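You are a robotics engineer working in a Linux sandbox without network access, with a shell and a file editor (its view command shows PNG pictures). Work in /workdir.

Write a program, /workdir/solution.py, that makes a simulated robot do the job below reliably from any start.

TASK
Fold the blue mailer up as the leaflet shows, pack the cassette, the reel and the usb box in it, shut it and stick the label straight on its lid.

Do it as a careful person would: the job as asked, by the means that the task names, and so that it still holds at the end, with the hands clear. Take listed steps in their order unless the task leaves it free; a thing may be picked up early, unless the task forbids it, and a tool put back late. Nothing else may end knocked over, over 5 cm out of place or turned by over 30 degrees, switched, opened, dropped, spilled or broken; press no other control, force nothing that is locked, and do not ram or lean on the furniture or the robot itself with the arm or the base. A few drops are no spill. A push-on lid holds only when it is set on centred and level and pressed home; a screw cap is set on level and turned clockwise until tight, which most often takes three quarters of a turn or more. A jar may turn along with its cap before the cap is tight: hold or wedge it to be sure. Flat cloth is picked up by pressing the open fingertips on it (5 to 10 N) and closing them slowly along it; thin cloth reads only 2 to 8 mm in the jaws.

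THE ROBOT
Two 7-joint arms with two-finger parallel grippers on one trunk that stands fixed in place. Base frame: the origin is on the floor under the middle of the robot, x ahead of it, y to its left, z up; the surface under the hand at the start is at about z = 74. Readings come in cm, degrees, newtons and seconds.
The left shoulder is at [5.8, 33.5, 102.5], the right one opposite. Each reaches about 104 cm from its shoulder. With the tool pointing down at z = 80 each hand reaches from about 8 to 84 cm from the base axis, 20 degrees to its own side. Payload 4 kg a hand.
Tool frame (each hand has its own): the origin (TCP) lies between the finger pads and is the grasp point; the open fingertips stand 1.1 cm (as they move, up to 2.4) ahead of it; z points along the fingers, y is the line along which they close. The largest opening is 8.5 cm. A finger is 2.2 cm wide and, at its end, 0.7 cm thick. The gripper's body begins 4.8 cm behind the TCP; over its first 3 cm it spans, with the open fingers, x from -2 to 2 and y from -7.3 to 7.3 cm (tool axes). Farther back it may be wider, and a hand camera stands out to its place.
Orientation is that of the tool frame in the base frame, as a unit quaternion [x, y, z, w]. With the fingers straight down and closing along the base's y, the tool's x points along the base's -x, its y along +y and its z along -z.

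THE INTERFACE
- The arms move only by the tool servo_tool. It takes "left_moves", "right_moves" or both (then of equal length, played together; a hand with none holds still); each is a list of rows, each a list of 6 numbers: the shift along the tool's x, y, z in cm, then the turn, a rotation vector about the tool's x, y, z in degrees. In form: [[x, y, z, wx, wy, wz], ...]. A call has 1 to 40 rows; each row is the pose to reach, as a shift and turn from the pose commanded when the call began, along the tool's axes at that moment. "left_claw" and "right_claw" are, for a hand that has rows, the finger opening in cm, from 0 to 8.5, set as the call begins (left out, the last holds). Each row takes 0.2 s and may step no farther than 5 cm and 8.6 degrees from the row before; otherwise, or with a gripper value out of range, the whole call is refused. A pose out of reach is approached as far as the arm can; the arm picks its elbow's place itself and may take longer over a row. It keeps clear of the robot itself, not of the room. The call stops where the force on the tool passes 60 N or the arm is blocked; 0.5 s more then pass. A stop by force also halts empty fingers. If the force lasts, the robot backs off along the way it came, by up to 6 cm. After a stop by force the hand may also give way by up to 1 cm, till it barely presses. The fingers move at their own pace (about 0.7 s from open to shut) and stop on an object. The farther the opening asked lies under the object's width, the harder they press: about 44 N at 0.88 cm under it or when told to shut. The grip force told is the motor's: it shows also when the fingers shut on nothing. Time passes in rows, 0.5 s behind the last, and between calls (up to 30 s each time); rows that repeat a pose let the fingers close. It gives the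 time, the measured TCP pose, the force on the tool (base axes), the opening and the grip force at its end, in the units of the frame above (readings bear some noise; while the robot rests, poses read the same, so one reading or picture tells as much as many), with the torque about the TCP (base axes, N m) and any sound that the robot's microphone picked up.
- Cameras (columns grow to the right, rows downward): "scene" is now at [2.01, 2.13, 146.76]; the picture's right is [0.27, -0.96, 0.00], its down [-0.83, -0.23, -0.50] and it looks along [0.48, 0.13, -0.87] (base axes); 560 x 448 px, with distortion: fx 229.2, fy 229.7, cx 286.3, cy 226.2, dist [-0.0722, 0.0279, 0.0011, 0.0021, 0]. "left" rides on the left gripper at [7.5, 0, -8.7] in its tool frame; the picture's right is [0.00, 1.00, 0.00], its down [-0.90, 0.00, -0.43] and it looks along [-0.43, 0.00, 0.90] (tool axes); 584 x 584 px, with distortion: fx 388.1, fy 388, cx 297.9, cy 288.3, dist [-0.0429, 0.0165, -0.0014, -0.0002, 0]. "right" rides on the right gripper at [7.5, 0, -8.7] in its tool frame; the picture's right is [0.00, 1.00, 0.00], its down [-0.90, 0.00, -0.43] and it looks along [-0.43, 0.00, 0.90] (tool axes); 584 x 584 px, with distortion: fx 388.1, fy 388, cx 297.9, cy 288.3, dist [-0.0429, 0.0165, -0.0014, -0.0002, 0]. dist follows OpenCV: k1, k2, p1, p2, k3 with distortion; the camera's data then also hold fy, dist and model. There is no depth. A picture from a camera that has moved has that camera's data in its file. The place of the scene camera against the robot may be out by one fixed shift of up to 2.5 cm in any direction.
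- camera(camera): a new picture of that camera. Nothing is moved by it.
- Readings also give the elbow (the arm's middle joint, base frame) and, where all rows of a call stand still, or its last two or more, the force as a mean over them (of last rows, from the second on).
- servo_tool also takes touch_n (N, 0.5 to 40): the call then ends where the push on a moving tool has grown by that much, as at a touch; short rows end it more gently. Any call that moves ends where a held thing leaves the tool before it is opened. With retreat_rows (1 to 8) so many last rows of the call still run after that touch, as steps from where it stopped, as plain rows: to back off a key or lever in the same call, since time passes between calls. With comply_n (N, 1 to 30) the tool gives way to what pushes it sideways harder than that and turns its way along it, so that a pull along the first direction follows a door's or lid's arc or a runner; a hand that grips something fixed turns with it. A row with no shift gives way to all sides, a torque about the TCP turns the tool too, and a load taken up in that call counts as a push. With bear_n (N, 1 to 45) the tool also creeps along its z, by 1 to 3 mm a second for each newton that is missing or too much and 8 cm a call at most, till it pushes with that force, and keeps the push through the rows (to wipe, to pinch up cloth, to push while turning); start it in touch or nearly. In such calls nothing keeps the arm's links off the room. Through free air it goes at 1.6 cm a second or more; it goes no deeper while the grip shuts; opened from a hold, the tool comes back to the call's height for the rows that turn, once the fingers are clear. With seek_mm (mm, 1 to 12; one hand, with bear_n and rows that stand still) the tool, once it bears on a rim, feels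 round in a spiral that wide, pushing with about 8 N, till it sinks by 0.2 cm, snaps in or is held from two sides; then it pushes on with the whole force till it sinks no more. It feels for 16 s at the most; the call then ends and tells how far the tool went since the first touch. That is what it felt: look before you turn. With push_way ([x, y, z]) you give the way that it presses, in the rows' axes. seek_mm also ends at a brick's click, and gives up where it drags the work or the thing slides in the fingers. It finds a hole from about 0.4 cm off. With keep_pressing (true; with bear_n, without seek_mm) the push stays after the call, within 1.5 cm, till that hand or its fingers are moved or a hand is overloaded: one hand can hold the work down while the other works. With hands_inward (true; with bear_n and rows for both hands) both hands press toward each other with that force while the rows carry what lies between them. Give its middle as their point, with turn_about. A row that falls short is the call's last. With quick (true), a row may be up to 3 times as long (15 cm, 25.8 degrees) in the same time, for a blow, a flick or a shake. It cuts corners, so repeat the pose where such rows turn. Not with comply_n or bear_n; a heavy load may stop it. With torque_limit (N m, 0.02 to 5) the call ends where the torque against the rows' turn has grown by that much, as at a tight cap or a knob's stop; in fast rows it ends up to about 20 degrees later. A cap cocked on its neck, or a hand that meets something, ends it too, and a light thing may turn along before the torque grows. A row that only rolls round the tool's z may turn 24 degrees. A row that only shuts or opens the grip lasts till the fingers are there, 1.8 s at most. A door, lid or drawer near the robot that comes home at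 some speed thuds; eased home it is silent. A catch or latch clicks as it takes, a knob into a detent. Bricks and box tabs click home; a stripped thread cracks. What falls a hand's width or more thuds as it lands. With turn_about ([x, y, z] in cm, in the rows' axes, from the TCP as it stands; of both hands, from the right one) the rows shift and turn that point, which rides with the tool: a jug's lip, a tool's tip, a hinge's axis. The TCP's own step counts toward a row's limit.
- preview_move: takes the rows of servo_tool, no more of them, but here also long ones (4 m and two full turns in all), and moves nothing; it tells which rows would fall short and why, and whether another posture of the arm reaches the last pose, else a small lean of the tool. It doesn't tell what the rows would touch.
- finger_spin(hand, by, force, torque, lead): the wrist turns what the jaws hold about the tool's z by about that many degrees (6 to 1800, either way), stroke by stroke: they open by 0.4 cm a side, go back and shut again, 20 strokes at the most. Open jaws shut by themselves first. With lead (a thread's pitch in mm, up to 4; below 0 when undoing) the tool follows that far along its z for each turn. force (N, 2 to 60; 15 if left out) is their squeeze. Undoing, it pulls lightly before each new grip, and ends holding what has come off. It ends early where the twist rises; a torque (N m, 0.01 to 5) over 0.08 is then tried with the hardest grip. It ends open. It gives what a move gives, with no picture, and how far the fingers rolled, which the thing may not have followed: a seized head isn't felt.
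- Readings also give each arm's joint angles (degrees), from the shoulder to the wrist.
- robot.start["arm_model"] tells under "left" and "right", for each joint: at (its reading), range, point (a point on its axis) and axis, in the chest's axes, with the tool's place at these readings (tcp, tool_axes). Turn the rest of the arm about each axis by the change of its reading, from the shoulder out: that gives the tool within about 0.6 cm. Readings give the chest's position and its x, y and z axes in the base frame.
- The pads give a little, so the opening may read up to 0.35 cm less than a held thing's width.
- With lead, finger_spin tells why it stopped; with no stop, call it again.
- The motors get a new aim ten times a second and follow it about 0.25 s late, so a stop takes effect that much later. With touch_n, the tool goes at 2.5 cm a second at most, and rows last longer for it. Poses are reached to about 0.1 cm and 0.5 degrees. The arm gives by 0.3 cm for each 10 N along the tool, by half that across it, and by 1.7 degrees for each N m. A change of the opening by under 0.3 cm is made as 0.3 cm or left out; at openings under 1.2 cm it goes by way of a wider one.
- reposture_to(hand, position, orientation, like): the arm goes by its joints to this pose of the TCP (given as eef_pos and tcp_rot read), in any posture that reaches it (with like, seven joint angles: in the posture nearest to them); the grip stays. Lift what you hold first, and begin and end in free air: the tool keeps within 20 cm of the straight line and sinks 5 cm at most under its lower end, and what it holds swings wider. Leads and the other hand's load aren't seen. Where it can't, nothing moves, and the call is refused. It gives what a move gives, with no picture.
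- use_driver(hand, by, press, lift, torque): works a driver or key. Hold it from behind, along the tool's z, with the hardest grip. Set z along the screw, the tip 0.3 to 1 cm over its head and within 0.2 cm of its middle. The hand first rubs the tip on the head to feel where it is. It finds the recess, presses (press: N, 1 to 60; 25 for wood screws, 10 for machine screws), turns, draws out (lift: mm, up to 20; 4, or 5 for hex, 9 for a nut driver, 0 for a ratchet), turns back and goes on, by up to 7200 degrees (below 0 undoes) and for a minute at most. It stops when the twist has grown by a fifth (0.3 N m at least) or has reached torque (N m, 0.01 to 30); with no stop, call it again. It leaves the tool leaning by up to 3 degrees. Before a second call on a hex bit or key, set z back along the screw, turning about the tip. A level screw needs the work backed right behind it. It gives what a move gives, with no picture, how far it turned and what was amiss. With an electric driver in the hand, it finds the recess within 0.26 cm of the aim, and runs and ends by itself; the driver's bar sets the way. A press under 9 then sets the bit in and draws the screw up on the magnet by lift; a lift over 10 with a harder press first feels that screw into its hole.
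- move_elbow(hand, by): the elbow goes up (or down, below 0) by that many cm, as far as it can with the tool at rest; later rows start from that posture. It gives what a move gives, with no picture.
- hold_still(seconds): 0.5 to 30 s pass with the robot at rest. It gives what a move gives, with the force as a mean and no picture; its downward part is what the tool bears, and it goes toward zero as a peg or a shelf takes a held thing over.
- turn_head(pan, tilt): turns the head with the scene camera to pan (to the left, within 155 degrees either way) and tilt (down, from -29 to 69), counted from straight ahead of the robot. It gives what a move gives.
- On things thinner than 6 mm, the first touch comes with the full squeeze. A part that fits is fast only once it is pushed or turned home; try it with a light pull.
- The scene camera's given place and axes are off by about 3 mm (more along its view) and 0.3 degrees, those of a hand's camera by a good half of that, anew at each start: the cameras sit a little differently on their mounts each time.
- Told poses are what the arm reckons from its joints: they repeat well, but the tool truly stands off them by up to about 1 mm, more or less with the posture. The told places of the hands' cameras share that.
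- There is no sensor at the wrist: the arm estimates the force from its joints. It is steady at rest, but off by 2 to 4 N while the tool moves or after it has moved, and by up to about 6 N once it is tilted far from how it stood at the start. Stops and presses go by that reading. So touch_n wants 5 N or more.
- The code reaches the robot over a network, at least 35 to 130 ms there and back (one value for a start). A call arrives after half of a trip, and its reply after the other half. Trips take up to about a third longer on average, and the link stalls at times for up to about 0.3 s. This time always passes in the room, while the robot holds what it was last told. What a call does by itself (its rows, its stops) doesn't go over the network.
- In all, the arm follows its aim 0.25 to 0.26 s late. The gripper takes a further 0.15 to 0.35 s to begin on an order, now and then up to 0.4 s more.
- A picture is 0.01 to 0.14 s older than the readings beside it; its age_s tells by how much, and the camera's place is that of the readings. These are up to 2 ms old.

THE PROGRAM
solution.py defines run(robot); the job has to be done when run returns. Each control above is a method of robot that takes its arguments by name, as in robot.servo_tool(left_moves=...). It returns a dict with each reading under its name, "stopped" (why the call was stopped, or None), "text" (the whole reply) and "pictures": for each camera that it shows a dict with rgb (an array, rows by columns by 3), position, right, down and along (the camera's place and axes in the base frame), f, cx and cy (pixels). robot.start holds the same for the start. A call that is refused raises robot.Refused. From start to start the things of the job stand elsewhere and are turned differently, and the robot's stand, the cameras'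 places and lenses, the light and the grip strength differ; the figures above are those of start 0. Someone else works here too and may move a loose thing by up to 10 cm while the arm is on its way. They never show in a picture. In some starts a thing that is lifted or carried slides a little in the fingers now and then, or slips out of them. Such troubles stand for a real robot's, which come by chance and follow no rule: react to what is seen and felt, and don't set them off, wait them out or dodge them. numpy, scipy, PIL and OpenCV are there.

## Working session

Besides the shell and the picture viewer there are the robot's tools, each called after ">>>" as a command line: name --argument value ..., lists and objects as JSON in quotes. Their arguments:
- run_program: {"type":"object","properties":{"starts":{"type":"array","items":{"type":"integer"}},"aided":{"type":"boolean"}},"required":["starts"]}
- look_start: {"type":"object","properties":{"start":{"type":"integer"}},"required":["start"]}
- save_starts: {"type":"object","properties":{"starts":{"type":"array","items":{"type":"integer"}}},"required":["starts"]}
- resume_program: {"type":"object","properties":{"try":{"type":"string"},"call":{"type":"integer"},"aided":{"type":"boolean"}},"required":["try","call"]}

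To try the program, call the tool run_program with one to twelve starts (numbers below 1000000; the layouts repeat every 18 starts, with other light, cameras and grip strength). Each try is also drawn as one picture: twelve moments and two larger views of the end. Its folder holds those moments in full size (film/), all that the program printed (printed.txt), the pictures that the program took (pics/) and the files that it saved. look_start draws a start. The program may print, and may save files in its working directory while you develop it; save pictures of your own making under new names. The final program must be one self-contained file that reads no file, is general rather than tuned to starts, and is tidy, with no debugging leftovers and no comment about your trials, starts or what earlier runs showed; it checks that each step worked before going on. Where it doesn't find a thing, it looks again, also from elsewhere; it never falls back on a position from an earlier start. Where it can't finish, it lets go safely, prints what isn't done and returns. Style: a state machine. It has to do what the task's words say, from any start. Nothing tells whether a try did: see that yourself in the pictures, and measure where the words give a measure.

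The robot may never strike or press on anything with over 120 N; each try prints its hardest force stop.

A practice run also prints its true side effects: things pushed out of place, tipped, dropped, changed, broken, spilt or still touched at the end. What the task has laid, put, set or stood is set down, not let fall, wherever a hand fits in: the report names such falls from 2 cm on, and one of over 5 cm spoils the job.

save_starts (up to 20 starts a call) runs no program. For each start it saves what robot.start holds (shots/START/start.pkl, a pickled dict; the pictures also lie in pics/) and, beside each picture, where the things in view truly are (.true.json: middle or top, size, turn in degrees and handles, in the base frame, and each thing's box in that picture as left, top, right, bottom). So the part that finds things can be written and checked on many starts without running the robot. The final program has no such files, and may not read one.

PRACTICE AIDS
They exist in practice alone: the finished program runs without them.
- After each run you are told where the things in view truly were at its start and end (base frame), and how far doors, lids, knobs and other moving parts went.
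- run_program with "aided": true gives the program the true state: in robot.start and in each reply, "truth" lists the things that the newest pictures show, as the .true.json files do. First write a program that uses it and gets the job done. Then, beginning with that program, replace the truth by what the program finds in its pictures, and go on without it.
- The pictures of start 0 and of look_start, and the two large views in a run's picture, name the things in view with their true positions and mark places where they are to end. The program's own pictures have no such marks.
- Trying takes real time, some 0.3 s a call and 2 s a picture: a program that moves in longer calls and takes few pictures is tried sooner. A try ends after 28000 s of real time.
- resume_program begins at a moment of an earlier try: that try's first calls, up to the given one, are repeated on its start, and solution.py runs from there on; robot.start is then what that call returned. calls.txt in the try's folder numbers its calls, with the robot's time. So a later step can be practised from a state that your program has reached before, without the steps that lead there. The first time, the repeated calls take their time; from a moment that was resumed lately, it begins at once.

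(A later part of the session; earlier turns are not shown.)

```bash
cd /workdir/src; cat e_table.py f_plan.py
```

```text
CELL = 0.5
GRID = np.stack(np.meshgrid(np.arange(12, 102, CELL), np.arange(-68, 60, CELL), [TABLE], indexing='ij'), -1)[:, :, 0]


def disc(radius):
    n = 2 * round(radius / CELL) + 1
    return cv2.getStructuringElement(cv2.MORPH_ELLIPSE, (n, n))


def morph(mask, how, radius):
    return cv2.morphologyEx(mask.astype(np.uint8), how, disc(radius)) > 0


def rectangle(length, width):
    return np.array([(-1, -1), (1, -1), (1, 1), (-1, 1)]) * (length / 2, width / 2)


ITEM_HEIGHT = 1.6
ITEMS = {'usb box': rectangle(8.0, 4.2), 'cassette': rectangle(7.4, 5.2),
         'reel': np.array([2.7 * heading(a)[:2] for a in range(0, 360, 20)])}
LABEL = rectangle(10.0, 9.1)
LABEL_HEIGHT = 7.5
FEEDER = rectangle(12.0, 14.2) + (0, 2.5)


def edge_map(view, patch, blur):
    """The edges that a view shows on a level patch: their doubled direction, with a length from 0 to 1."""
    soft = cv2.GaussianBlur(np.sqrt(view.plan(view.rgb, patch)), (0, 0), blur)
    gx, gy = (cv2.Sobel(soft, cv2.CV_32F, *d) * blur for d in ((1, 0), (0, 1)))
    form = np.stack([(gx * gx - gy * gy).sum(2), 2 * (gx * gy).sum(2)], -1)
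    size = np.linalg.norm(form, axis=2, keepdims=True) + 1e-6
    seen = cv2.resize(view.shows(patch[::8, ::8]).astype(np.float32), soft.shape[:2])[..., None]
    peak = cv2.dilate(size, np.ones((5, 5), np.uint8))[..., None]
    return form / (peak + 6) * (peak / (peak + 100)) ** 0.25 * seen


def fit_slab(views, outline, thickness, near, reach, yaws):
    """Where about this point of its top face a slab best lies on the views' edges: middle, turn and score."""
    at, out = (np.c_[a, np.zeros(len(a))] for a in along_outline(outline, 0.6))
    size = reach + 3 + np.linalg.norm(outline, axis=1).max()
    span = np.arange(-size, size, 0.1)
    patch = np.stack(np.meshgrid(span, span, [0.0]), -1)[:, :, 0] + near
    middle, yaw = np.zeros(3), 0
    for blur, half, step, turns in ((2.0, reach, 0.3, yaws), (1.0, 0.4, 0.1, range(-5, 6)), (1.0, 0.1, 0.033, np.arange(-1, 1.1, 0.25))):
        maps = [edge_map(view, patch, blur) for view in views]
        offsets = np.arange(-half, half + 1e-6, step)
        places = middle + np.stack(np.meshgrid(offsets, offsets, [0.0]), -1).reshape(-1, 3)
        best = []
        for a in yaw + np.asarray(turns, float):
            R, score = turn(UP, a), 0
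            nx, ny, _ = (normals := out @ R.T).T
            for view, edges in zip(views, maps):
                read = lambda points: sample(edges, ((places[:, None] + points)[..., :2] + size) / 0.1)
                along = lambda e: np.maximum(e[..., 0] * (nx * nx - ny * ny) + e[..., 1] * 2 * nx * ny, 0)
                top = at @ R.T
                back = (view.eye - near - middle - top) * thickness / (view.eye[2] - near[2] + thickness)
                rim = top + back * ((back * normals).sum(1, keepdims=True) > 0)
                score += (0.75 * along(read(rim)) + 0.25 * along(read(top)) - 0.5 * along(read(rim + (0.3 + 0.3 * blur) * normals))).mean(1)
            best.append((score.max() / len(views), a, score.argmax()))
        score, yaw, k = max(best)
        middle = places[k]
    return near + middle, yaw, float(score)


def fit_label(view, ground, middle, yaw):
    """Where about this place the label best stands out from its ground, an image of how dark or blue the view is: middle, turn and score."""
    at, out = (np.c_[a, np.zeros(len(a))] for a in along_outline(LABEL, 0.6))

    def contrast(places, a, margin):
        inner, outer = (view.plan(ground, places[:, None] + (at + k * out) @ turn(UP, a).T) for k in (-margin, margin))
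        return (outer - inner).mean(1)
    for margin, reach, turns in (0.45, 4, range(-44, 45, 4)), (0.15, 0.6, range(-5, 6)), (0.06, 0.2, np.arange(-1.5, 1.6, 0.25)):
        steps = np.linspace(-reach, reach, 21)
        places = middle + np.stack(np.meshgrid(steps, steps, [0.0]), -1).reshape(-1, 3)
        scores = np.array([contrast(places, yaw + a, 0.55 if view.camera == 'scene' else margin) for a in turns])
        i, k = np.unravel_index(scores.argmax(), scores.shape)
        middle, yaw = places[k], yaw + turns[i]
    return middle, yaw, float(contrast(middle[None], yaw, 0.5)[0])


def footprint(mailer):
    """Which points of the table the flat blank covers."""
    R, t = mailer.frame()
    return np.any([depth_in(outline, (GRID - t) @ R) > -0.3 for *_, outline in PANELS.values()], 0)


def fit_item(views, name, near, reach):
    return fit_slab(views, ITEMS[name], ITEM_HEIGHT, near, reach, [0] if name == 'reel' else range(0, 180, 6))


class Table:
    """The table's borders and the large things on it, found around the flat blank."""

    def __init__(self, view, mailer):
        blank = footprint(mailer)
        self.around = morph(blank, cv2.MORPH_DILATE, 5) & ~morph(blank, cv2.MORPH_DILATE, 1.5)
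        bare, blue, dim = self.colours(view)
        x, y = GRID[..., 0], GRID[..., 1]
        top = morph(bare, cv2.MORPH_OPEN, 1) | blank
        self.near = x[np.argmax(top[:, abs(y[0] - mailer.y) < 30].mean(1) > 0.5), 0] + 1
        self.right = y[0, np.argmax(top[(x[:, 0] > self.near) & (x[:, 0] < self.near + 40)].mean(0) > 0.5)] + 0.3
        fence = blue & (dim > 0.3) & ~blank
        self.far = x[np.argmax(fence[:, (y[0] > self.right + 2) & (y[0] < self.right + 40)].mean(1) > 0.6), 0] - 0.3
        self.inside = (x > self.near + 1) & (x < self.far - 1.2) & (y > self.right + 0.5)
        taken = morph(morph(morph(~bare & ~(blank & blue) & self.inside, cv2.MORPH_OPEN, 0.5), cv2.MORPH_CLOSE, 1), cv2.MORPH_OPEN, 1)
        _, part, stats, _ = cv2.connectedComponentsWithStats(taken.astype(np.uint8))
        self.large = taken & ((stats[part, 4] * CELL ** 2 > 170) | (stats[part, 0] + stats[part, 2] == len(y[0])))
        label = self.label_place(view)
        if label:
            feeder = depth_in(FEEDER, (GRID - label[0]) @ turn(UP, label[1])) > 0
            self.large |= feeder | (taken & np.isin(part, part[feeder]) & (y > y[feeder].min()))

    def places(self):
        """Where the mailer is best worked on: flat, and once its right side is done."""
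        left, x = GRID[self.large][:, 1].min(), min(max(47, self.near + 14.5), self.far - 29.6)
        y = ramp(x, (44, 47), (-3, -1))
        return Mailer(x, min(y, left - 28.5), -88), Mailer(max(min(47.5, x + 1), self.near + 9.5), min(y, left - 35), -90)

    def colours(self, view, level=GRID, leeway=0.6):
        """Where the view shows bare table, where blue, and how much dimmer than the table it is."""
        tone, blue = np.log(view.plan(view.rgb, level) + 8), view.plan(view.blue, level) > 0.7
        change = np.median(np.log(view.plan(view.rgb, GRID)[self.around] + 8), 0) - tone
        paler, dim = change @ (-1, 1, 0), change[..., 1]
        gap = np.percentile(paler[(paler > 0.04) & (dim < 0.5) & ~blue], 25)
        return (paler < leeway * gap) & (dim < 0.9) & ~blue, blue, dim

    def label_place(self, view):
        """The middle and turn of the label, a white patch with the feeder's dark top behind it, or None."""
        level = GRID + LABEL_HEIGHT * UP
        _, blue, dim = self.colours(view, level)
        paper, dark = (~blue & (dim < 0.35)).astype(np.float32), ((dim > 0.6) & view.shows(level)).astype(np.float32)
        score = cv2.blur(paper, (15, 15)) * np.roll(cv2.blur(dark, (19, 7)), -13, 0)
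        score[~self.inside | (GRID[..., 0] > self.far - 20) | (GRID[..., 1] < 10)] = 0
        fits = []
        for _ in range(3):
            near = level.reshape(-1, 3)[score.argmax()]
            fits.append(fit_label(view, view.dark, near, -90))
            score[np.linalg.norm(level - near, axis=2) < 7] = 0
        middle, yaw, score = max(fits, key=lambda fit: fit[2])
        return (middle, yaw) if score > 0.4 and paper[np.linalg.norm(level - middle, axis=2) < 4].mean() > 0.4 else None

    def spots(self, view, mailer, least):
        """The places on the right hand's side where small things lie, the plainest first."""
        bare, blue, dim = self.colours(view, leeway=0.47)
        odd = (~bare | (dim > 0.7)) & ~morph(morph(blue, cv2.MORPH_OPEN, 1), cv2.MORPH_DILATE, 0.5) & self.inside & (GRID[..., 0] < self.far - 3) & (GRID[..., 1] < 10)
        small = morph(morph(odd, cv2.MORPH_CLOSE, 1.5), cv2.MORPH_OPEN, 1) & ~morph(self.large, cv2.MORPH_DILATE, 2)
        if mailer.folds['back'] > 45:
            small[small] = ~covered(mailer.frames(), view.eye, GRID[small], -1e3)
        mass, spots = cv2.GaussianBlur(small.astype(np.float32), (0, 0), 1.8 / CELL), []
        while mass.max() > least and len(spots) < 7:
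            spots.append(GRID.reshape(-1, 3)[mass.argmax()])
            mass[np.linalg.norm(GRID - spots[-1], axis=2) < 5.5] = 0
        return spots


def blank_gaps(zones=()):
    """For points in the mailer's frame, on a grid 0.25 cm fine: how far they lie outside the flat blank and these zones."""
    free = np.ones((480, 480), np.uint8)
    for outline in [panel[3] for panel in PANELS.values()] + list(zones):
        cv2.fillPoly(free, [np.round(outline * 4 + 240).astype(np.int32)], 0)
    return (cv2.distanceTransform(free, cv2.DIST_L2, 5) - cv2.distanceTransform(1 - free, cv2.DIST_L2, 5)) / 4


PIVOT = vec(0, 5.5, 0)
NOOK = vec(15.1, 7.05, 0)
NOOKS = [NOOK * (a, b, 1) for a in (-1, 1) for b in (-1, 1)]
SWEPT = blank_gaps([rectangle(4, 4.4) + nook[:2] for nook in NOOKS])
WORKED = blank_gaps([rectangle(66, 8.5) + (0, 0.75), rectangle(36, 20), rectangle(17, 9) + (15, 25), rectangle(18, 6) + (0, -14)])
AROUND_BOX = rectangle(37, 20) + (0, 2)


def gaps(shape, path, points):
    """How near each point comes to the blank along a path, given as rows of the pivot's x and y and the yaw."""
    a = np.radians(path[:, 2:])
    dx, dy = points[:, 0] - path[:, :1], points[:, 1] - path[:, 1:2]
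    local = np.stack([np.cos(a) * dx + np.sin(a) * dy, np.cos(a) * dy - np.sin(a) * dx], -1) + PIVOT[:2]
    i, j = np.moveaxis(np.clip(np.round(local * 4).astype(int) + 240, 0, 479), -1, 0)
    return shape[j, i].min(0)


def work_gaps(places, points):
    """How far points lie from where the hands work, on the flat blank at the first place and on the box at the second."""
    R, t = places[1].frame()
    return np.minimum(gaps(WORKED, pivot_of(places[0])[None], points), -depth_in(AROUND_BOX, (points[:, :2] - t[:2]) @ R[:2, :2]))


def pivot_of(mailer):
    return vec(*mailer.point(*PIVOT)[:2], mailer.yaw)


def mailer_at(pivot):
    return Mailer(*(pivot[:2] - (turn(UP, pivot[2]) @ PIVOT)[:2]), pivot[2])


def rim_of(name, middle, yaw):
    """Points along an item's border as it lies on the table."""
    return along_outline(ITEMS[name], 1.0)[0] @ turn(UP, yaw)[:2, :2].T + middle[:2]


def rides(mailer, middle):
    """Whether an item lies on the middle of the flat blank, where it goes along with it."""
    R, t = mailer.frame()
    return depth_in(rectangle(10, 32) + (0, 8), (middle - t) @ R) > 0


def stroke(path):
    """The nook for the right hand (the left takes the opposite one) with which the hands get farthest along a path, and how far."""
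    best = 0, NOOK
    c, s = np.cos(np.radians(path[:, 2])), np.sin(np.radians(path[:, 2]))
    for nook in NOOKS:
        good, ys = True, []
        for hand, side in SIDE.items():
            X, Y, _ = side * nook - PIVOT
            x, y = path[:, 0] + c * X - s * Y, path[:, 1] + s * X + c * Y
            span = np.array([5.8 - x, -33.5 * side - y])
            camera = wrap(path[:, 2] - 90 * side * np.sign(nook[1]), 90 * side)
            good &= (abs(np.hypot(*span) - 49.2) < 22.3) & (twist(hand, span, camera) < 178) & (abs(camera - 90 * side) < 118)
            ys.append(y)
        good &= ys[0] - ys[1] > 8
        best = max(best, (int(np.argmin(np.r_[good, False])), nook), key=lambda pair: pair[0])
    return best


def plan_slide(mailer, goal, table, items):
    """A path that shifts, turns and shifts the flat blank to the goal, and the items that lie in its way."""
    start, end = pivot_of(mailer), pivot_of(goal)
    fence = np.c_[np.full(80, table.far), table.right + np.arange(80)]
    fixed = np.vstack([GRID[table.large & ~morph(table.large, cv2.MORPH_ERODE, 0.5)][::2, :2], fence])
    room = np.minimum(gaps(SWEPT, np.array([start, end]), fixed) - 0.3, 1.0)
    spots = [start[:2], end[:2]] + [(x, y) for x in np.arange(table.near + 16, table.far - 20, 2) for y in np.arange(table.right + 18, 12, 2)]
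    angle = wrap(end[2] - start[2])
    plans = []
    for spot in spots:
        for by in [angle] + [angle - math.copysign(360, angle)] * int(abs(angle) > 100):
            corners = [start, vec(*spot, start[2]), vec(*spot, start[2] + by), vec(*end[:2], start[2] + by)]
            legs = [np.linspace(a, b, math.ceil(np.linalg.norm((b - a) * (1, 1, 0.4)) / 1.2) + 1)[1:] for a, b in zip(corners, corners[1:])]
            path = np.vstack([start, *legs])
            done = strokes = 0
            while done < len(path) - 1 and strokes < 4:
                done, strokes = done + max(stroke(path[done:])[0] - 1, 0), strokes + 1
            if done == len(path) - 1:
                hit = [name for name, item in items.items() if gaps(SWEPT, path, rim_of(name, *item)).min() < 0.8 and not rides(mailer, item[0])]
                plans.append((len(path) + 15 * strokes + 25 * len(hit) + 300 * (room - gaps(SWEPT, path, fixed)).clip(0).max(), path, hit))
    if not plans:
        raise Failed('no way was found to turn the blank')
    return min(plans, key=lambda plan: plan[0])[1:]


def parking_places(name, path, places, table, items):
    """The middles and turns with which an item lies out of the way of this path, the best first: those clear of the work too."""
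    points, blank = GRID[table.inside], mailer_at(path[0])
    room = np.min([gaps(SWEPT, path[::2], points), points[:, 1] - table.right + 0.3]
                  + [-depth_in(ITEMS[n], (points - middle) @ turn(UP, yaw)) - 1.2 for n, (middle, yaw) in items.items() if n != name], 0)
    both, found = np.zeros((*GRID.shape[:2], 2), np.float32), []
    both[table.inside] = np.c_[room, work_gaps(places, points) + 0.3].clip(max=2)
    for yaw in 0, 90:
        size = np.ceil(abs(ITEMS[name] @ turn(UP, yaw)[:2, :2].T).max(0) / CELL).astype(int)
        free, work = np.moveaxis(cv2.erode(both, np.ones(2 * size - 1, np.uint8)), -1, 0)
        good = (free >= 1) & (GRID[..., 0] < table.far - 6) & (GRID[..., 1] < places[0].y)
        score = np.minimum(free, work) - 0.02 * np.linalg.norm(GRID - items[name][0], axis=2)
        found += [(s, middle + ITEM_HEIGHT * UP, yaw) for s, middle in zip(score[good], GRID[good])]
    found = [place[1:] for place in sorted(found, key=lambda place: -place[0])[:6000:3]]
    aboard = [blank.point(0, y, ITEM_HEIGHT + CARD) for y in (0, 10, 20)] if len(path) > 1 else []
    return found + [(p, yaw) for p in aboard for yaw in (0, 90) if all(np.linalg.norm(p - middle) > 9 for middle, _ in items.values())]


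def clearance(pose, opening, solids):
    """The least gap between a gripper and solids given as (middle, yaw, half sizes)."""
    balls = gripper_balls(pose, opening)
    gap = lambda middle, yaw, half: np.linalg.norm((abs((balls[:, :3] - middle) @ turn(UP, yaw)) - half).clip(0), axis=1)
    return min((gap(*solid) - balls[:, 3]).min() for solid in solids) + 0.6


def item_width(name):
    return float(np.ptp(ITEMS[name][:, 1]))


def holding(middle, yaw, pitch, roll, name):
    """The pose for the fingers on an item's long sides, with the camera at this yaw and the wrist pitched toward it."""
    R = turn(UP, yaw) @ tool(pitch, roll, 0)
    low = vec(middle[0], middle[1], middle[2] - ITEM_HEIGHT + 0.3 + 1.1 * abs(R[2, 0]) + 3 * abs(R[2, 1]))
    return low - tip_length(item_width(name)) * R[:, 2], R


def grasp_fault(name, middle, grasp, solids):
    """How badly the right hand gets at an item with this camera yaw, pitch and roll: under 20 where it can."""
    camera, pitch, roll = grasp
    p, R = holding(middle, *grasp, name)
    span = arm_span('right', (p, R))
    gap = min(clearance((p - up * R[:, 2], R), item_width(name) + 1.8, solids) for up in (0, 4, 8))
    wound = max(0, -60 - camera, twist('right', span, camera) - 182)
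    return 20 * (max(0, 0.4 - gap) + max(0, abs(np.linalg.norm(span) - 49) - 22)) + 2 * wound + abs(roll) + 0.3 * pitch + 0.02 * abs(camera - 150)


def best_grasp(name, middle, yaw, solids, pitches=(4, 11, 18, 25), rolls=(0, -7, 7), worst=30):
    """The camera's yaw, the pitch and the roll with which the right hand best takes an item, or None."""
    cameras = range(-30, 210, 30) if name == 'reel' else (wrap(yaw, 70), wrap(yaw + 180, 70))
    grasps = [(camera, pitch, roll) for camera in cameras for pitch in pitches for roll in rolls]
    fault, grasp = min((grasp_fault(name, middle, grasp, solids), grasp) for grasp in grasps)
    return grasp if fault < worst else None


LABEL_AT = vec(2.0, 0, 6.65)


def label_grip(middle, yaw, skew, roll=0.0, out=0.0):
    """The right hand's pose, from the side, with its fingertips on the near right corner of a label that lies so."""
    L = turn(UP, yaw)
    R = L @ turn((1, 0, 0), roll) @ turn(UP, skew) @ tool(80, 0, -90)
    return middle + L @ vec(3.6, -3.4, 0) - (tip_length(0) + out) * R[:, 2], R
```

```bash
cd /workdir/src; cat a_base.py b_hands.py
```

```text
import math
import re
from collections import Counter

import numpy as np
import cv2
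from scipy.spatial.transform import Rotation as Rot

TABLE = 74.0
SIDE = {'left': -1, 'right': 1}
CAM_AT = np.array([7.5, 0, -8.7])
CAM_AXES = np.array([[0, 1, 0], [-0.9023, 0, -0.4311], [-0.4311, 0, 0.9023]]).T
UP = np.array([0, 0, 1.0])
JOINT_STIFFNESS = np.array([115e3] * 4 + [60e3] * 3)
TOOL_GIVE = np.diag([0.015, 0.015, 0.03])


class Failed(Exception):
    """A step that did not work."""


def vec(*v):
    return np.array(v, float)


def unit(v):
    v = np.asarray(v, float)
    return v / np.linalg.norm(v)


def wrap(a, about=0.0, period=360.0):
    return (a - about + period / 2) % period - period / 2 + about


def turn(axis, deg):
    return cv2.Rodrigues(np.asarray(axis, float) * math.radians(deg))[0]


def heading(deg):
    return vec(math.cos(math.radians(deg)), math.sin(math.radians(deg)), 0)


def tool(lean_x, lean_y, camera):
    """Tool axes: the wrist leans toward +x and +y by these degrees, the camera stands at that heading."""
    return turn((-lean_y, lean_x, 0), 1) @ turn(UP, camera) @ np.diag([1.0, -1, -1])


def facing(way, camera):
    """Tool axes with the fingers along this way and the camera on that side."""
    z = unit(way)
    x = unit(camera - (camera @ z) * z)
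    return np.array([x, np.cross(z, x), z]).T


def untool(R, hand):
    """The arguments of tool() for these axes, with the heading in the range that this wrist can turn through."""
    up = -R[:, 2]
    size = math.hypot(up[0], up[1])
    lean = up[:2] / max(size, 1e-9) * math.degrees(math.atan2(size, up[2]))
    x = turn((-lean[1], lean[0], 0), -1) @ R[:, 0]
    return vec(*lean, wrap(math.degrees(math.atan2(x[1], x[0])), 60 * SIDE[hand]))


def tip_length(opening):
    """How far the fingertips stand ahead of the TCP."""
    return math.sqrt(5.715 ** 2 - (opening / 2 - 0.53) ** 2) - 3.3


def corner(R, way, opening=0.0):
    """The point of the fingertips, in tool axes, that lies farthest along a direction."""
    d = np.clip(8 * R.T @ way, -1, 1)
    return vec(1.1 * d[0], (opening / 2 + 0.7) * d[1], tip_length(opening))


def ramp(x, xs, ys):
    return float(np.interp(x, xs, ys))


def other(hand):
    return 'left' if hand == 'right' else 'right'


def gripper_balls(pose, opening):
    """Balls (x, y, z, radius) that cover a gripper with its camera, some 0.6 cm too large."""
    w = opening / 2
    finger = (w + 0.4, 1.4, 1.4), (w + 0.5, -0.3, 1.6), (w + 1.3, -2.4, 2.2), (w / 2 + 2.8, -4.6, 2.6), (3.8 + 0.28 * w, -7.4, 3)
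    shape = np.array([(0, s * y, z, r) for s in (-1, 1) for y, z, r in finger] + [(0, 0, z, 4.8) for z in range(-9, -30, -4)]
                     + [(8.3, 0, -9.7, 2.8), (5, 2, -15, 4), (5, -2, -15, 4)])
    return np.c_[shape[:, :3] @ pose[1].T + pose[0], shape[:, 3]]


def arm_span(hand, pose):
    """From the wrist's centre to the shoulder, with the tool at this pose."""
    return vec(5.8, -33.5 * SIDE[hand], 102.5) - pose[0] + 31 * pose[1][:, 2]


def twist(hand, span, camera):
    """How far the camera's heading lies from the way that the arm points, toward the end of the wrist's range at 180."""
    return SIDE[hand] * (camera - np.degrees(np.arctan2(-span[1], -span[0])))


def steepness(span):
    """How steeply the upper arm has to rise, with the elbow up. Near upright the shoulder's joints wind up."""
    size = np.linalg.norm(span)
    return math.degrees(math.acos(min(1, (size ** 2 + 778) / (84 * size))) - math.asin(span[2] / size))


def in_reach(hand, pose):
    """The pose, leaning about its fingertips by as little as the arm needs to get there."""
    p, R = pose
    tip = p + 2 * R[:, 2]
    for _ in range(120):
        span = arm_span(hand, (p, R))
        size = np.linalg.norm(span)
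        if 25.5 < size < 72.2 and steepness(span) < 80:
            break
        R = turn(unit(np.cross(span, R[:, 2])), math.copysign(0.3, size - 65)) @ R
        p = tip - 2 * R[:, 2]
    return p, R


def viewing(hand, target, distance, lean, camera):
    """A pose in reach in which the hand's camera has the target in the part of its picture that the fingers leave free."""
    lean, camera = vec(*lean), wrap(camera, 60 * SIDE[hand])
    for _ in range(80):
        R = tool(*lean, camera)
        p = target - R @ (CAM_AT + distance * vec(-0.26, 0, 0.966))
        span = arm_span(hand, (p, R))
        size = np.linalg.norm(span)
        if not 30 < size < 69 or steepness(span) > 76:
            lean += unit(span[:2]) * np.sign(size - 65)
        elif twist(hand, span, camera) > 165:
            camera -= 2 * SIDE[hand]
        else:
            break
    return p, R


class Hands:
    """Moves the arms along poses (position, axes) given in the base frame."""

    def __init__(self, robot):
        self.robot = robot
        self.last = dict(robot.start)
        self.aim = {h: self.pose(h) for h in SIDE}
        self.claw = {h: self.opening(h) for h in SIDE}
        self.carrying, self.heard = False, ''

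    def pose(self, hand):
        return vec(*self.last[hand + '_eef_pos']), Rot.from_quat(self.last[hand + '_tcp_rot']).as_matrix()

    def force(self, hand):
        return vec(*self.last[hand + '_wrist_force'])

    def opening(self, hand):
        return self.last[hand + '_gripper_width']

    def grips(self, hand):
        """Whether something keeps the fingers from closing as far as they were told."""
        return self.opening(hand) > self.claw[hand] + 0.15

    def lag(self, hand):
        return self.pose(hand)[0] - self.aim[hand][0]

    def softness(self, hand):
        """The matrix that takes a force on the fingertips to how far they give."""
        model = self.robot.start['arm_model'][hand]
        R, t, points, axes = np.eye(3), np.zeros(3), [], []
        for now, then, point, axis in zip(self.last[hand + '_joint angles'], model['at'], model['point'], model['axis']):
            points.append(R @ point + t)
            axes.append(R @ axis)
            E = turn(unit(axis), now - then)
            R, t = R @ E, t + R @ (point - E @ point)
        J = np.cross(axes, R @ model['tcp'] + t - np.array(points)).T
        axes = self.aim[hand][1]
        return J @ np.diag(1 / JOINT_STIFFNESS) @ J.T + axes @ TOOL_GIVE @ axes.T

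    def load(self, hand):
        """The force on the tool, told from how far it stands off its aim."""
        return np.linalg.solve(self.softness(hand), self.lag(hand))

    def pushing(self, hand, pose, force):
        """The aim that makes the tool, stopped at this pose, push with this force."""
        return pose[0] + self.softness(hand) @ force, pose[1]

    def rows(self, hand, poses, step):
        """Steps through the poses, turning by lean and heading so that the wrist keeps within its range."""
        out = [self.aim[hand]]
        for p1, R1 in poses:
            (p0, R0), n = out[-1], 1
            a0, a1 = untool(R0, hand), untool(R1, hand)
            while True:
                leg = out[-1:] + [in_reach(hand, (p0 + (p1 - p0) * k / n, tool(*(a0 + (a1 - a0) * k / n)))) for k in range(1, n + 1)]
                worst = max(max(np.linalg.norm(q - p) / min(step, 4.8), np.linalg.norm(cv2.Rodrigues(R.T @ S)[0]) / 0.14) for (p, R), (q, S) in zip(leg, leg[1:]))
                if worst < 1.001 and n >= abs(a1[2] - a0[2]) / 8 or n > 150:
                    break
                n = max(n + 1, math.ceil(n * min(worst, 3) - 0.01))
            out += leg[1:]
        return out[1:]

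    def move(self, paths, claws=None, step=4.0, rest=0, retry=True, **how):
        """Runs each hand through its poses; returns why it stopped early, or None."""
        rows = {h: self.rows(h, poses, step) for h, poses in paths.items()}
        n = max(map(len, rows.values())) + rest
        rows = {h: r + r[-1:] * (n - len(r)) for h, r in rows.items()}
        claws = {h: float(w) for h, w in (claws or {}).items() if w is not None}
        self.claw.update(claws)
        while n:
            size = min(n, 40)
            for h, r in rows.items():
                for k in range(1, size):
                    if np.trace(self.aim[h][1].T @ r[k][1]) < -0.8:
                        size = k
                        break
            args = {}
            for h, r in rows.items():
                p0, R0 = self.aim[h]
                args[h + '_moves'] = [[*map(float, R0.T @ (p - p0)), *map(float, Rot.from_matrix(R0.T @ R).as_rotvec(degrees=True))]
                                      for p, R in r[:size]]
            self.last.update(self.robot.servo_tool(**args, **{h + '_claw': w for h, w in claws.items()}, **how))
            self.heard += ' '.join(re.findall('heard.*', self.last['text']))
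            why = self.last['stopped'] or ('out of reach' if 'out of reach' in self.last['text'] else None)
            if why:
                slid = not self.carrying and re.search(r'row (\d+).*held thing left', why)
                cramped = retry and re.search(r"row (\d+): the arm would meet the robot's body", self.last['text'])
                for h in rows if cramped else ():
                    self.last.update(self.robot.move_elbow(hand=h, by=20))
                aims, self.aim = self.aim, {h: self.pose(h) for h in SIDE}
                if not (slid or cramped):
                    return why
                left = {h: rows[h][int((slid or cramped)[1]) - 1:] if h in rows else [aims[h]] for h in SIDE}
                return self.move(left, step=step, retry=not cramped, **how)
            for h in rows:
                self.aim[h], rows[h] = rows[h][size - 1], rows[h][size:]
            n, claws = n - size, {}
        return None

    def go(self, hand, *poses, claw=None, **how):
        why = self.move({hand: poses}, {hand: claw}, **how)
        if why:
            raise Failed(f'the {hand} hand was stopped: {why}')

    def both(self, left, right, claws=(None, None), **how):
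        why = self.move({'left': left, 'right': right}, dict(zip(SIDE, claws)), **how)
        if why:
            raise Failed(f'the hands were stopped: {why}')

    def press(self, hand, pose, way, force):
        """Pushes on what the fingertips meet at about this pose, feeding on till the force is there. Returns where they stand."""
        p, R = self.pushing(hand, pose, force * way)
        for _ in range(4):
            self.go(hand, (p, R), step=0.7, rest=1)
            short = force + self.load(hand) @ way
            if short < 2:
                break
            p, R = self.pushing(hand, (p, R), (short + 1) * way)
        return self.pose(hand)[0]

    def settle(self):
        """With the hands at rest in free air: takes them to be aimed where they stand."""
        self.aim = {h: self.pose(h) if np.linalg.norm(self.lag(h)) > 0.25 else self.aim[h] for h in SIDE}

    def wound(self, hand):
        shoulder, lift = self.last[hand + '_joint angles'][:2]
        return abs(shoulder) > 110 or lift < -15

    def raised(self, hand, height):
        """The present aim, moved straight up to at least this height over the table."""
        p, R = self.aim[hand]
        return vec(p[0], p[1], max(p[2], TABLE + height)), R

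    def reposture(self, hand, pose, joints):
        """Takes the arm to a pose, by its joints if they stand far from these."""
        if abs(vec(*self.last[hand + '_joint angles']) - joints).max() > 60:
            self.last.update(self.robot.reposture_to(hand=hand, position=pose[0].tolist(), orientation=Rot.from_matrix(pose[1]).as_quat().tolist(), like=joints))
            self.aim[hand] = self.pose(hand)
        self.go(hand, pose)

    def turn_head(self, pan):
        self.last.update(self.robot.turn_head(pan=pan, tilt=58))

    def wait(self, seconds):
        self.last.update(self.robot.hold_still(seconds=seconds))

    def balls(self, hand):
        """Balls (x, y, z, radius) that cover the gripper and the arm."""
        p, R = self.pose(hand)
        arm = np.linspace(p - 31 * R[:, 2], vec(*self.last[hand + '_elbow']), 9)
        return np.vstack([gripper_balls((p, R), self.opening(hand)), np.c_[arm, np.full(9, 7.0)]])

    def picture(self, camera):
        self.last.update(self.robot.camera(camera=camera))
        return self.last['pictures'][camera]
```

```bash
cd /workdir/src; cat d_sight.py | sed -n 1,120p; cat x_hook.py; cat ../dev/llib.py ../dev/sum.py
```

```text
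class View:
    """One picture, with its camera and the balls that stand for the arms at that moment."""

    def __init__(self, camera, picture, balls, trims):
        self.camera, self.balls, self.trims = camera, balls, trims
        self.rgb = cv2.GaussianBlur(picture['rgb'].astype(np.float32), (0, 0), 0.6)
        red, blue = self.rgb[..., 0], self.rgb[..., 2]
        self.blue = np.clip(((blue - red) / (blue + red + 25) - 0.15) / 0.2, 0, 1)
        self.dark = -np.log(self.rgb.mean(2) + 25)
        self.told = vec(*picture['position'])
        self.axes = np.array([picture['right'], picture['down'], picture['along']], float).T
        self.focal = vec(picture['f'], picture.get('fy', picture['f']))
        self.middle = vec(picture['cx'], picture['cy'])
        self.dist = picture.get('dist', [0] * 5)

    @property
    def eye(self):
        return self.told + self.axes @ self.trims[self.camera][:3]

    def rays(self, points):
        d = (points - self.eye) @ (self.axes @ turn(self.trims[self.camera][3:6], 1))
        return np.clip(d[..., :2] / np.maximum(d[..., 2:], 0.1), -2, 2)

    def pixels(self, points):
        x, y = np.moveaxis(self.rays(points), -1, 0)
        k1, k2, p1, p2, k3 = self.dist
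        r = x * x + y * y
        bent = np.stack([x * k + 2 * p1 * x * y + p2 * (r + 2 * x * x), y * k + p1 * (r + 2 * y * y) + 2 * p2 * x * y], -1)
        return bent * self.focal + self.middle

    def shows(self, points):
        """Which points lie in the picture with no part of the robot before them."""
        uv = self.pixels(points)
        inside = ((uv > 5) & (uv < vec(*self.blue.shape[::-1]) - 6)).all(-1)
        if self.camera != 'scene':
            inside &= self.rays(points)[..., 1] < 0.06
        d, c = points - self.eye, self.balls[:, :3] - self.eye
        length = np.linalg.norm(d, axis=-1, keepdims=True)
        along = d / length @ c.T
        nearest = np.clip(along, 0, length)
        return inside & ((c * c).sum(1) - 2 * along * nearest + nearest ** 2 > self.balls[:, 3] ** 2).all(-1)

    def plan(self, image, grid):
        """The image as it falls on these points."""
        return sample(image, self.pixels(grid))


def sample(image, uv):
    if not uv.size:
        return np.zeros(uv.shape[:-1] + image.shape[2:])
    flat = uv.reshape(-1, uv.shape[-2], 2).astype(np.float32)
    parts = [cv2.remap(image, flat[k:k + 30000], None, cv2.INTER_LINEAR) for k in range(0, len(flat), 30000)]
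    return np.concatenate(parts).reshape(uv.shape[:-1] + image.shape[2:])


def along_outline(outline, spacing):
    """Evenly spread points of a convex outline and the outward normals there."""
    points, normals = [], []
    for a, b in zip(outline, np.roll(outline, -1, 0)):
        n = max(1, round(np.linalg.norm(b - a) / spacing))
        normal = unit((b[1] - a[1], a[0] - b[0]))
        points += [a + (b - a) * (k + 0.5) / n for k in range(n)]
        normals += [normal * np.sign(normal @ (a - outline.mean(0)))] * n
    return np.array(points), np.array(normals)


def depth_in(outline, points):
    """How far points lie inside a convex outline (below 0: outside)."""
    at, normals = along_outline(outline, 1e3)
    return ((at * normals).sum(1) - points[..., :2] @ normals.T).min(-1)


def mailer_edges():
    """Points along all the panels' borders: panel, place, outward normal, and the crease they lie on ('' for none)."""
    rows = []
    for k, (name, (_, _, _, outline)) in enumerate(PANELS.items()):
        for p, n in zip(*along_outline(outline, 0.8)):
            crease = ''
            for part, (parent, _, _, shape) in PANELS.items():
                if (parent == name or part == PANELS[name][0]) and depth_in(shape, p + 0.15 * n) > 0:
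                    crease = part if parent == name else name
            rows.append((k, (*p, 0), (*n, 0), crease))
    return tuple(map(np.array, zip(*rows)))


EDGE_PANEL, EDGE_AT, EDGE_OUT, EDGE_CREASE = mailer_edges()


def covered(frames, eye, points, slack):
    """Whether a panel lies on the way from the eye to each point, at least this far before it."""
    hit = np.zeros(len(points), bool)
    length = np.linalg.norm(points - eye, axis=1)
    for (R, t), (_, _, _, outline) in zip(zip(*frames), PANELS.values()):
        a, d = (eye - t) @ R, (points - eye) @ R
        k = (CARD / 2 - a[2]) / np.where(abs(d[:, 2]) < 1e-6, 1e-6, d[:, 2])
        hit |= (k > 0) & ((1 - k) * length > slack) & (depth_in(outline, a + k[:, None] * d) > -0.12)
    return hit


class Contour:
    """The edges of the mailer that a view should show."""

    def __init__(self, mailer, view):
        self.view = view
        frames = mailer.frames()
        R = frames[0][EDGE_PANEL]
        turned = lambda v: np.einsum('nij,nj->ni', R, v)
        middle = turned(EDGE_AT + (0, 0, CARD / 2)) + frames[1][EDGE_PANEL]
        sight = middle - view.eye
        reach = np.linalg.norm(sight, axis=1)
        tangent = turned(np.cross(UP, EDGE_OUT))
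        across = np.cross(tangent, sight / reach[:, None])
        size = np.linalg.norm(across, axis=1)
        across *= (np.sign((across * turned(EDGE_OUT)).sum(1)) / np.maximum(size, 1e-6))[:, None]
        face = CARD / 2 * (1 + np.sign((across * R[:, :, 2]).sum(1)))
        points = middle + (face - CARD / 2)[:, None] * R[:, :, 2]
        bent = np.array([not c or abs(mailer.folds[c]) > 35 for c in EDGE_CREASE])


# ---- development hook: logs, truth comparison, resume
import pickle, zlib, base64, sys, time, traceback
OPT = dict(override=False, stop=None, resume=None, fails=2, watch=())
NAMES = {'back wall': 'back', 'front wall': 'front', 'tuck flap': 'tuck'}
for _h in SIDE:
    NAMES.update({f'{_h} outer wall': f'{_h} outer', f'{_h} wall top': f'{_h} top', f'{_h} inner wall': f'{_h} inner', f'{_h} lid wing': f'{_h} wing'})
PIV = {'back': (0, 5.65), 'front': (0, -5.65), 'left outer': (-9.32, 0), 'right outer': (9.32, 0)}
def short(n): return ''.join(w[0] for w in n.split()).upper() if ' ' in n else n
def true_mailer(T, old):
    m = T['blue mailer']; src = [(0, 0)]; dst = [m['centre'][:2]]
    for n, q in PIV.items():
        if n in T: src.append(q); dst.append(T[n]['pivot'][:2])
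    src = np.array(src, float); dst = np.array(dst, float)
    s = src - src.mean(0); d = dst - dst.mean(0); a0 = math.radians(m['yaw'])
    a = math.degrees(math.atan2((s[:, 0] * d[:, 1] - s[:, 1] * d[:, 0]).sum() + 60 * math.sin(a0), (s * d).sum() + 60 * math.cos(a0)))
    c = dst.mean(0) - turn(UP, a)[:2, :2] @ src.mean(0)
    return Mailer(c[0], c[1], wrap(a, old.yaw), {**old.folds, **{n: t['now'] for n, t in T.items() if n in PANELS and 'now' in t}})
class Spy:
    def __init__(s, robot, first):
        s.robot, s.start, s.Refused, s.n, s.servo, s.T, s.when, s.lines, s.t, s.job = robot, robot.start, robot.Refused, first, first, {}, {}, [], 0, None
    def log(s, *a): s.lines.append(' '.join(map(str, a)))
    def fresh(s, since): return {k: v for k, v in s.T.items() if s.when[k] >= since}
    def __getattr__(s, name):
        def call(**k):
            f = sys._getframe(1); chain = []
            while f:
                if f.f_code.co_name in Job.__dict__ or f.f_code.co_name in Worker.__dict__: chain.append(f'{f.f_code.co_name}:{f.f_lineno}')
                f = f.f_back
            s.n += 1
            try: r = getattr(s.robot, name)(**k)
            except s.Refused as e: s.log(' ', s.n, name, 'REFUSED', e); raise
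            was = {**s.T, **s.shown}
            for t in r.get('truth') or []:
                n = t['name'].replace('blue mailer ', ''); n = NAMES.get(n, n); s.T[n] = t; s.when[n] = s.n
            if name != 'camera' and 'left_eef_pos' in r:
                s.servo, s.t = s.n, r['time_s']; j = lambda v, d=0: ','.join(f'{x:.{d}f}' for x in v)
                hs = [h for h in SIDE if h + '_moves' in k or np.linalg.norm(r[h + '_wrist_force']) > 8 or k.get('hand') == h]
                ch = ' '.join(f"{short(n)}={t['now']:.{int(n in OPT['watch'])}f}" for n, t in s.T.items() if 'now' in t and n in was and abs(t['now'] - was[n]['now']) > (0.05 if n in OPT['watch'] else 1.5))
                s.shown = {n: t if f'{short(n)}=' in ch or n not in was else was[n] for n, t in s.T.items() if 'now' in t}
                ch += ''.join(f" {short(n)}@{j(t['centre'], 1)},{t.get('yaw')}t{t.get('tilt')}" for n, t in s.T.items() if n not in PANELS and 'centre' in t and n in was
                              and (np.linalg.norm(vec(*t['centre']) - was[n]['centre']) > 0.25 or abs(t.get('yaw', 0) - was[n].get('yaw', 0)) > 1.5))
                s.log(' ', s.n, f'{s.t:.0f}s', '<'.join(chain[:2]), ' '.join(f"{h[0]}[{j(r[h + '_eef_pos'], 1)}]F[{j(r[h + '_wrist_force'])}]w{r[h + '_gripper_width']:.2f}g{r[h + '_grip_force']:.0f}" + (f"T[{j(r[h + '_torque'], 2)}]" if OPT['watch'] else '') for h in hs),
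                      '|', ch, r['stopped'] or '', ' '.join(re.findall('heard.*|.*out of reach.*', r['text']))[:150])
                s.joints.append((s.n, r['left_joint angles'], r['right_joint angles']))
            return r
        return call
real_run = run
def run(robot):
    res = OPT['resume'] and min(pickle.loads(zlib.decompress(base64.b64decode(OPT['resume']))), key=lambda r: abs(vec(*r['joints']) - [robot.start[h + '_joint angles'] for h in SIDE]).sum())
    spy = Spy(robot, res['call'] if res else 0); spy.joints = []; spy.shown = {}; spy.fails = 0; looks, states, G = [], [], globals()
    view0, find0, init0, items0 = Worker.view, G['find_mailer'], Worker.__init__, Worker.find_items
    def init(self, robot):
        init0(self, robot); spy.job = self
    def view(self, camera):
        v = view0(self, camera); v.call = spy.n; looks.append(dict(kind='view', call=spy.n, camera=camera, balls=v.balls, trims={k: t.copy() for k, t in self.trims.items()}, by=sys._getframe(1).f_code.co_name, T=spy.fresh(spy.n))); return v
    def find(views, before, changed, fixed):
        t0 = time.process_time(); err = None
        try: M = find0(views, before, changed, fixed)
        except Failed as e: M, err = before.folded(changed), e
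        T = spy.fresh(views[0].call); pack = lambda m: (m.x, m.y, m.yaw, dict(m.folds))
        rec = dict(kind='look', calls=[v.call for v in views], guess=pack(before), changed=dict(changed), fixed=set(fixed), found=pack(M), T=T, state=states[-1]['state'] if states else None); looks.append(rec)
        line = f'LOOK {views[0].call} {M.x:.1f},{M.y:.1f},{M.yaw:.1f} ' + ' '.join(f'{short(n)}={a:.0f}' for n, a in M.folds.items() if abs(a) > 0.6 and n not in fixed) + f' cpu{time.process_time() - t0:.1f} {err or ""}'
        if 'blue mailer' in T:
            W = true_mailer(T, M); rec['true'] = pack(W)
            bad = {n: W.folds[n] - M.folds[n] for n in PANELS if abs(W.folds[n] - M.folds[n]) > 2.5 and n not in fixed}
            line += f' || off {W.x - M.x:.2f},{W.y - M.y:.2f},{W.yaw - M.yaw:.1f} ' + ' '.join(f'{short(n)}{d:+.0f}' for n, d in bad.items())
            if err or max(abs(W.x - M.x), abs(W.y - M.y), abs(W.yaw - M.yaw) / 4) > 0.4 or any(abs(d) > 10 for d in bad.values()):
                line += ' BAD'
                if OPT['override']: M, err = W, None
        spy.log(line)
        if err: raise err
        return M
    def find_items(self):
        n0 = spy.n; items0(self); T = spy.fresh(n0)
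        spy.log('ITEMS', *[f"{short(n)}:{m[0]:.1f},{m[1]:.1f},{a:.0f}" + (f"(off {T[n]['centre'][0] - m[0]:.1f},{T[n]['centre'][1] - m[1]:.1f},{wrap(T[n]['yaw'] - a, 0, 180) * (n != 'reel'):.0f})" if n in T else '') for n, (m, a) in self.items.items()])
    Worker.__init__, Worker.view, G['find_mailer'], Worker.find_items = init, view, find, find_items
    def save():
        open('log.txt', 'w').write('\n'.join(spy.lines) + '\n'); pickle.dump(dict(looks=looks, states=states, joints=spy.joints, T=spy.T), open('dev.pkl', 'wb'))
    def traced(name, fn):
        def step(self, *args):
            if res and not states:
                self.trims.update(res['trims']); self.mailer = Mailer(*res['mailer']); self.table = Table.__new__(Table); self.table.__dict__.update(pickle.loads(zlib.decompress(res['table'])))
                self.places = self.table.places(); self.__dict__.update(res['rest']); states.append(res)
                self.scene = self.view('scene') if res['state'][0] in ('arrange', 'pack') else None
                return (getattr(self, res['state'][0]), *res['state'][1:])
            M = self.mailer; raw = args; args = tuple(a for a in args if isinstance(a, str))
            states.append(dict(call=spy.servo, state=(name, *args), trims={k: t.copy() for k, t in self.trims.items()}, mailer=M and (M.x, M.y, M.yaw, dict(M.folds)), table=self.table and zlib.compress(pickle.dumps(self.table.__dict__)),
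                               rest=pickle.loads(pickle.dumps({k: v for k, v in self.__dict__.items() if k not in ('hands', 'trims', 'mailer', 'table', 'places', 'scene')}))))
            spy.log('STATE', len(states) - 1, name, *args, f'call {spy.servo} t {spy.t:.0f}'); save()
            if len(states) > OPT.get('states', 999): return None
            if OPT['stop'] and ' '.join((name, *args)).startswith(OPT['stop']): return None
            try: return fn(self, *raw)
            except (Failed, robot.Refused) as e:
                spy.log('FAILED', e); spy.fails += 1
                if spy.fails > OPT['fails']: print(e); return None
                raise
        step.__doc__ = fn.__doc__; step.__name__ = name
        return step
    for name, fn in list(Job.__dict__.items()):
        if callable(fn) and fn.__doc__ and fn.__doc__[0].islower(): setattr(Job, name, traced(name, fn))
    try: real_run(spy)
    except Exception: spy.log(traceback.format_exc()); print(traceback.format_exc()[-400:])
    finally: save()
import pickle, glob, time, sys, os, json
from PIL import Image
for f in ('a_base','b_hands','c_mailer','d_sight','e_table','f_plan'):
    exec(compile(open(f'/workdir/src/{f}.py').read(), f, 'exec'))
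def short(n): return ''.join(w[0] for w in n.split()).upper() if ' ' in n else n
class Run:
    def __init__(s,name):
        s.dir=f'/workdir/runs/{name}'; s.name=name; s.d=pickle.load(open(s.dir+'/dev.pkl','rb')); s.v={r['call']:r for r in s.d['looks'] if r['kind']=='view'}
        s.files=dict(zip(sorted(s.v),[f[:-4] for f in sorted(glob.glob(s.dir+'/pics/*.png'),key=lambda f:int(os.path.basename(f).split('_')[0])) if not os.path.basename(f).startswith('000')]))
        s.looks={r['calls'][0]:r for r in s.d['looks'] if r['kind']=='look'}
    def view(s,call,trims=None):
        r=s.v[call]; f=s.files[call]; assert f.endswith(r['camera']),(call,f); pic=json.load(open(f+'.json')); pic['rgb']=np.array(Image.open(f+'.png').convert('RGB'))
        return View(r['camera'],pic,r['balls'],trims or r['trims'])
    def views(s,n): t=s.v[n]['trims']; return [s.view(c,t) for c in s.looks[n]['calls']]
def draw(view,M,zoom=1,reach=0.35,crop=0):
    im=cv2.resize(view.rgb[...,::-1].astype(np.uint8),None,fx=zoom,fy=zoom,interpolation=cv2.INTER_CUBIC); c=Contour(M,view); f,w=c.measure(reach)
    for uv,r,ww,ff in zip(c.uv,c.rim,w,f):
        col=((0,255,0) if r else (0,255,255)) if ww>0.1 and abs(ff)<0.25 else ((0,0,255) if r else (255,0,255))
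        cv2.circle(im,tuple(np.round(((uv+0.5)*zoom-0.5)*8).astype(int)),8,col,-1,cv2.LINE_AA,3)
    if crop:
        m=view.pixels(M.point(0,2,4))*zoom; im=cv2.getRectSubPix(im,crop,tuple(map(float,m)))
    return im
def sheet(rows): cv2.imwrite('/workdir/pics/s.png',np.vstack([np.hstack(r) for r in rows]))
"""python3 dev/sum.py 048 : one block per start"""
import sys,glob,re,os,pickle
for d in sorted(glob.glob(f'/workdir/runs/{sys.argv[1]}*')):
    if not os.path.exists(d+'/log.txt'): print(d,'no log'); continue
    L=open(d+'/log.txt').read().split('\n'); seq=[]; notes=[]
    for l in L:
        if l.startswith('STATE'):
            w=l.split(); nm=' '.join(w[2:-4]); t=w[-1]
            if seq and seq[-1][0]==nm: seq[-1][1]+=1
            else: seq.append([nm,1,w[1]])
        elif l.startswith('FAILED') or 'Error' in l: notes.append(f'#{w[1]} '+l[:170])
        elif l.endswith('BAD'): notes.append(f'#{w[1]} {nm} '+l[:9]+l[l.index('cpu'):][:130])
        elif l.startswith('ITEMS') and (len(l.split(':'))<4 and 'pack' not in nm or any(abs(float(x))>0.7 for m in re.findall(r'off ([-\d.]+),([-\d.]+)',l) for x in m)): notes.append(f'#{w[1]} '+l[:170])
    n=int(d.split('start')[1])
    print(os.path.basename(d),f'L{n%18} t={t} last={seq[-1][0]}#{w[1]} |',' '.join(f'{a}#{i}x{k}' for a,k,i in seq if k>2))
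    for x in notes[:8]: print('    ',x)
```

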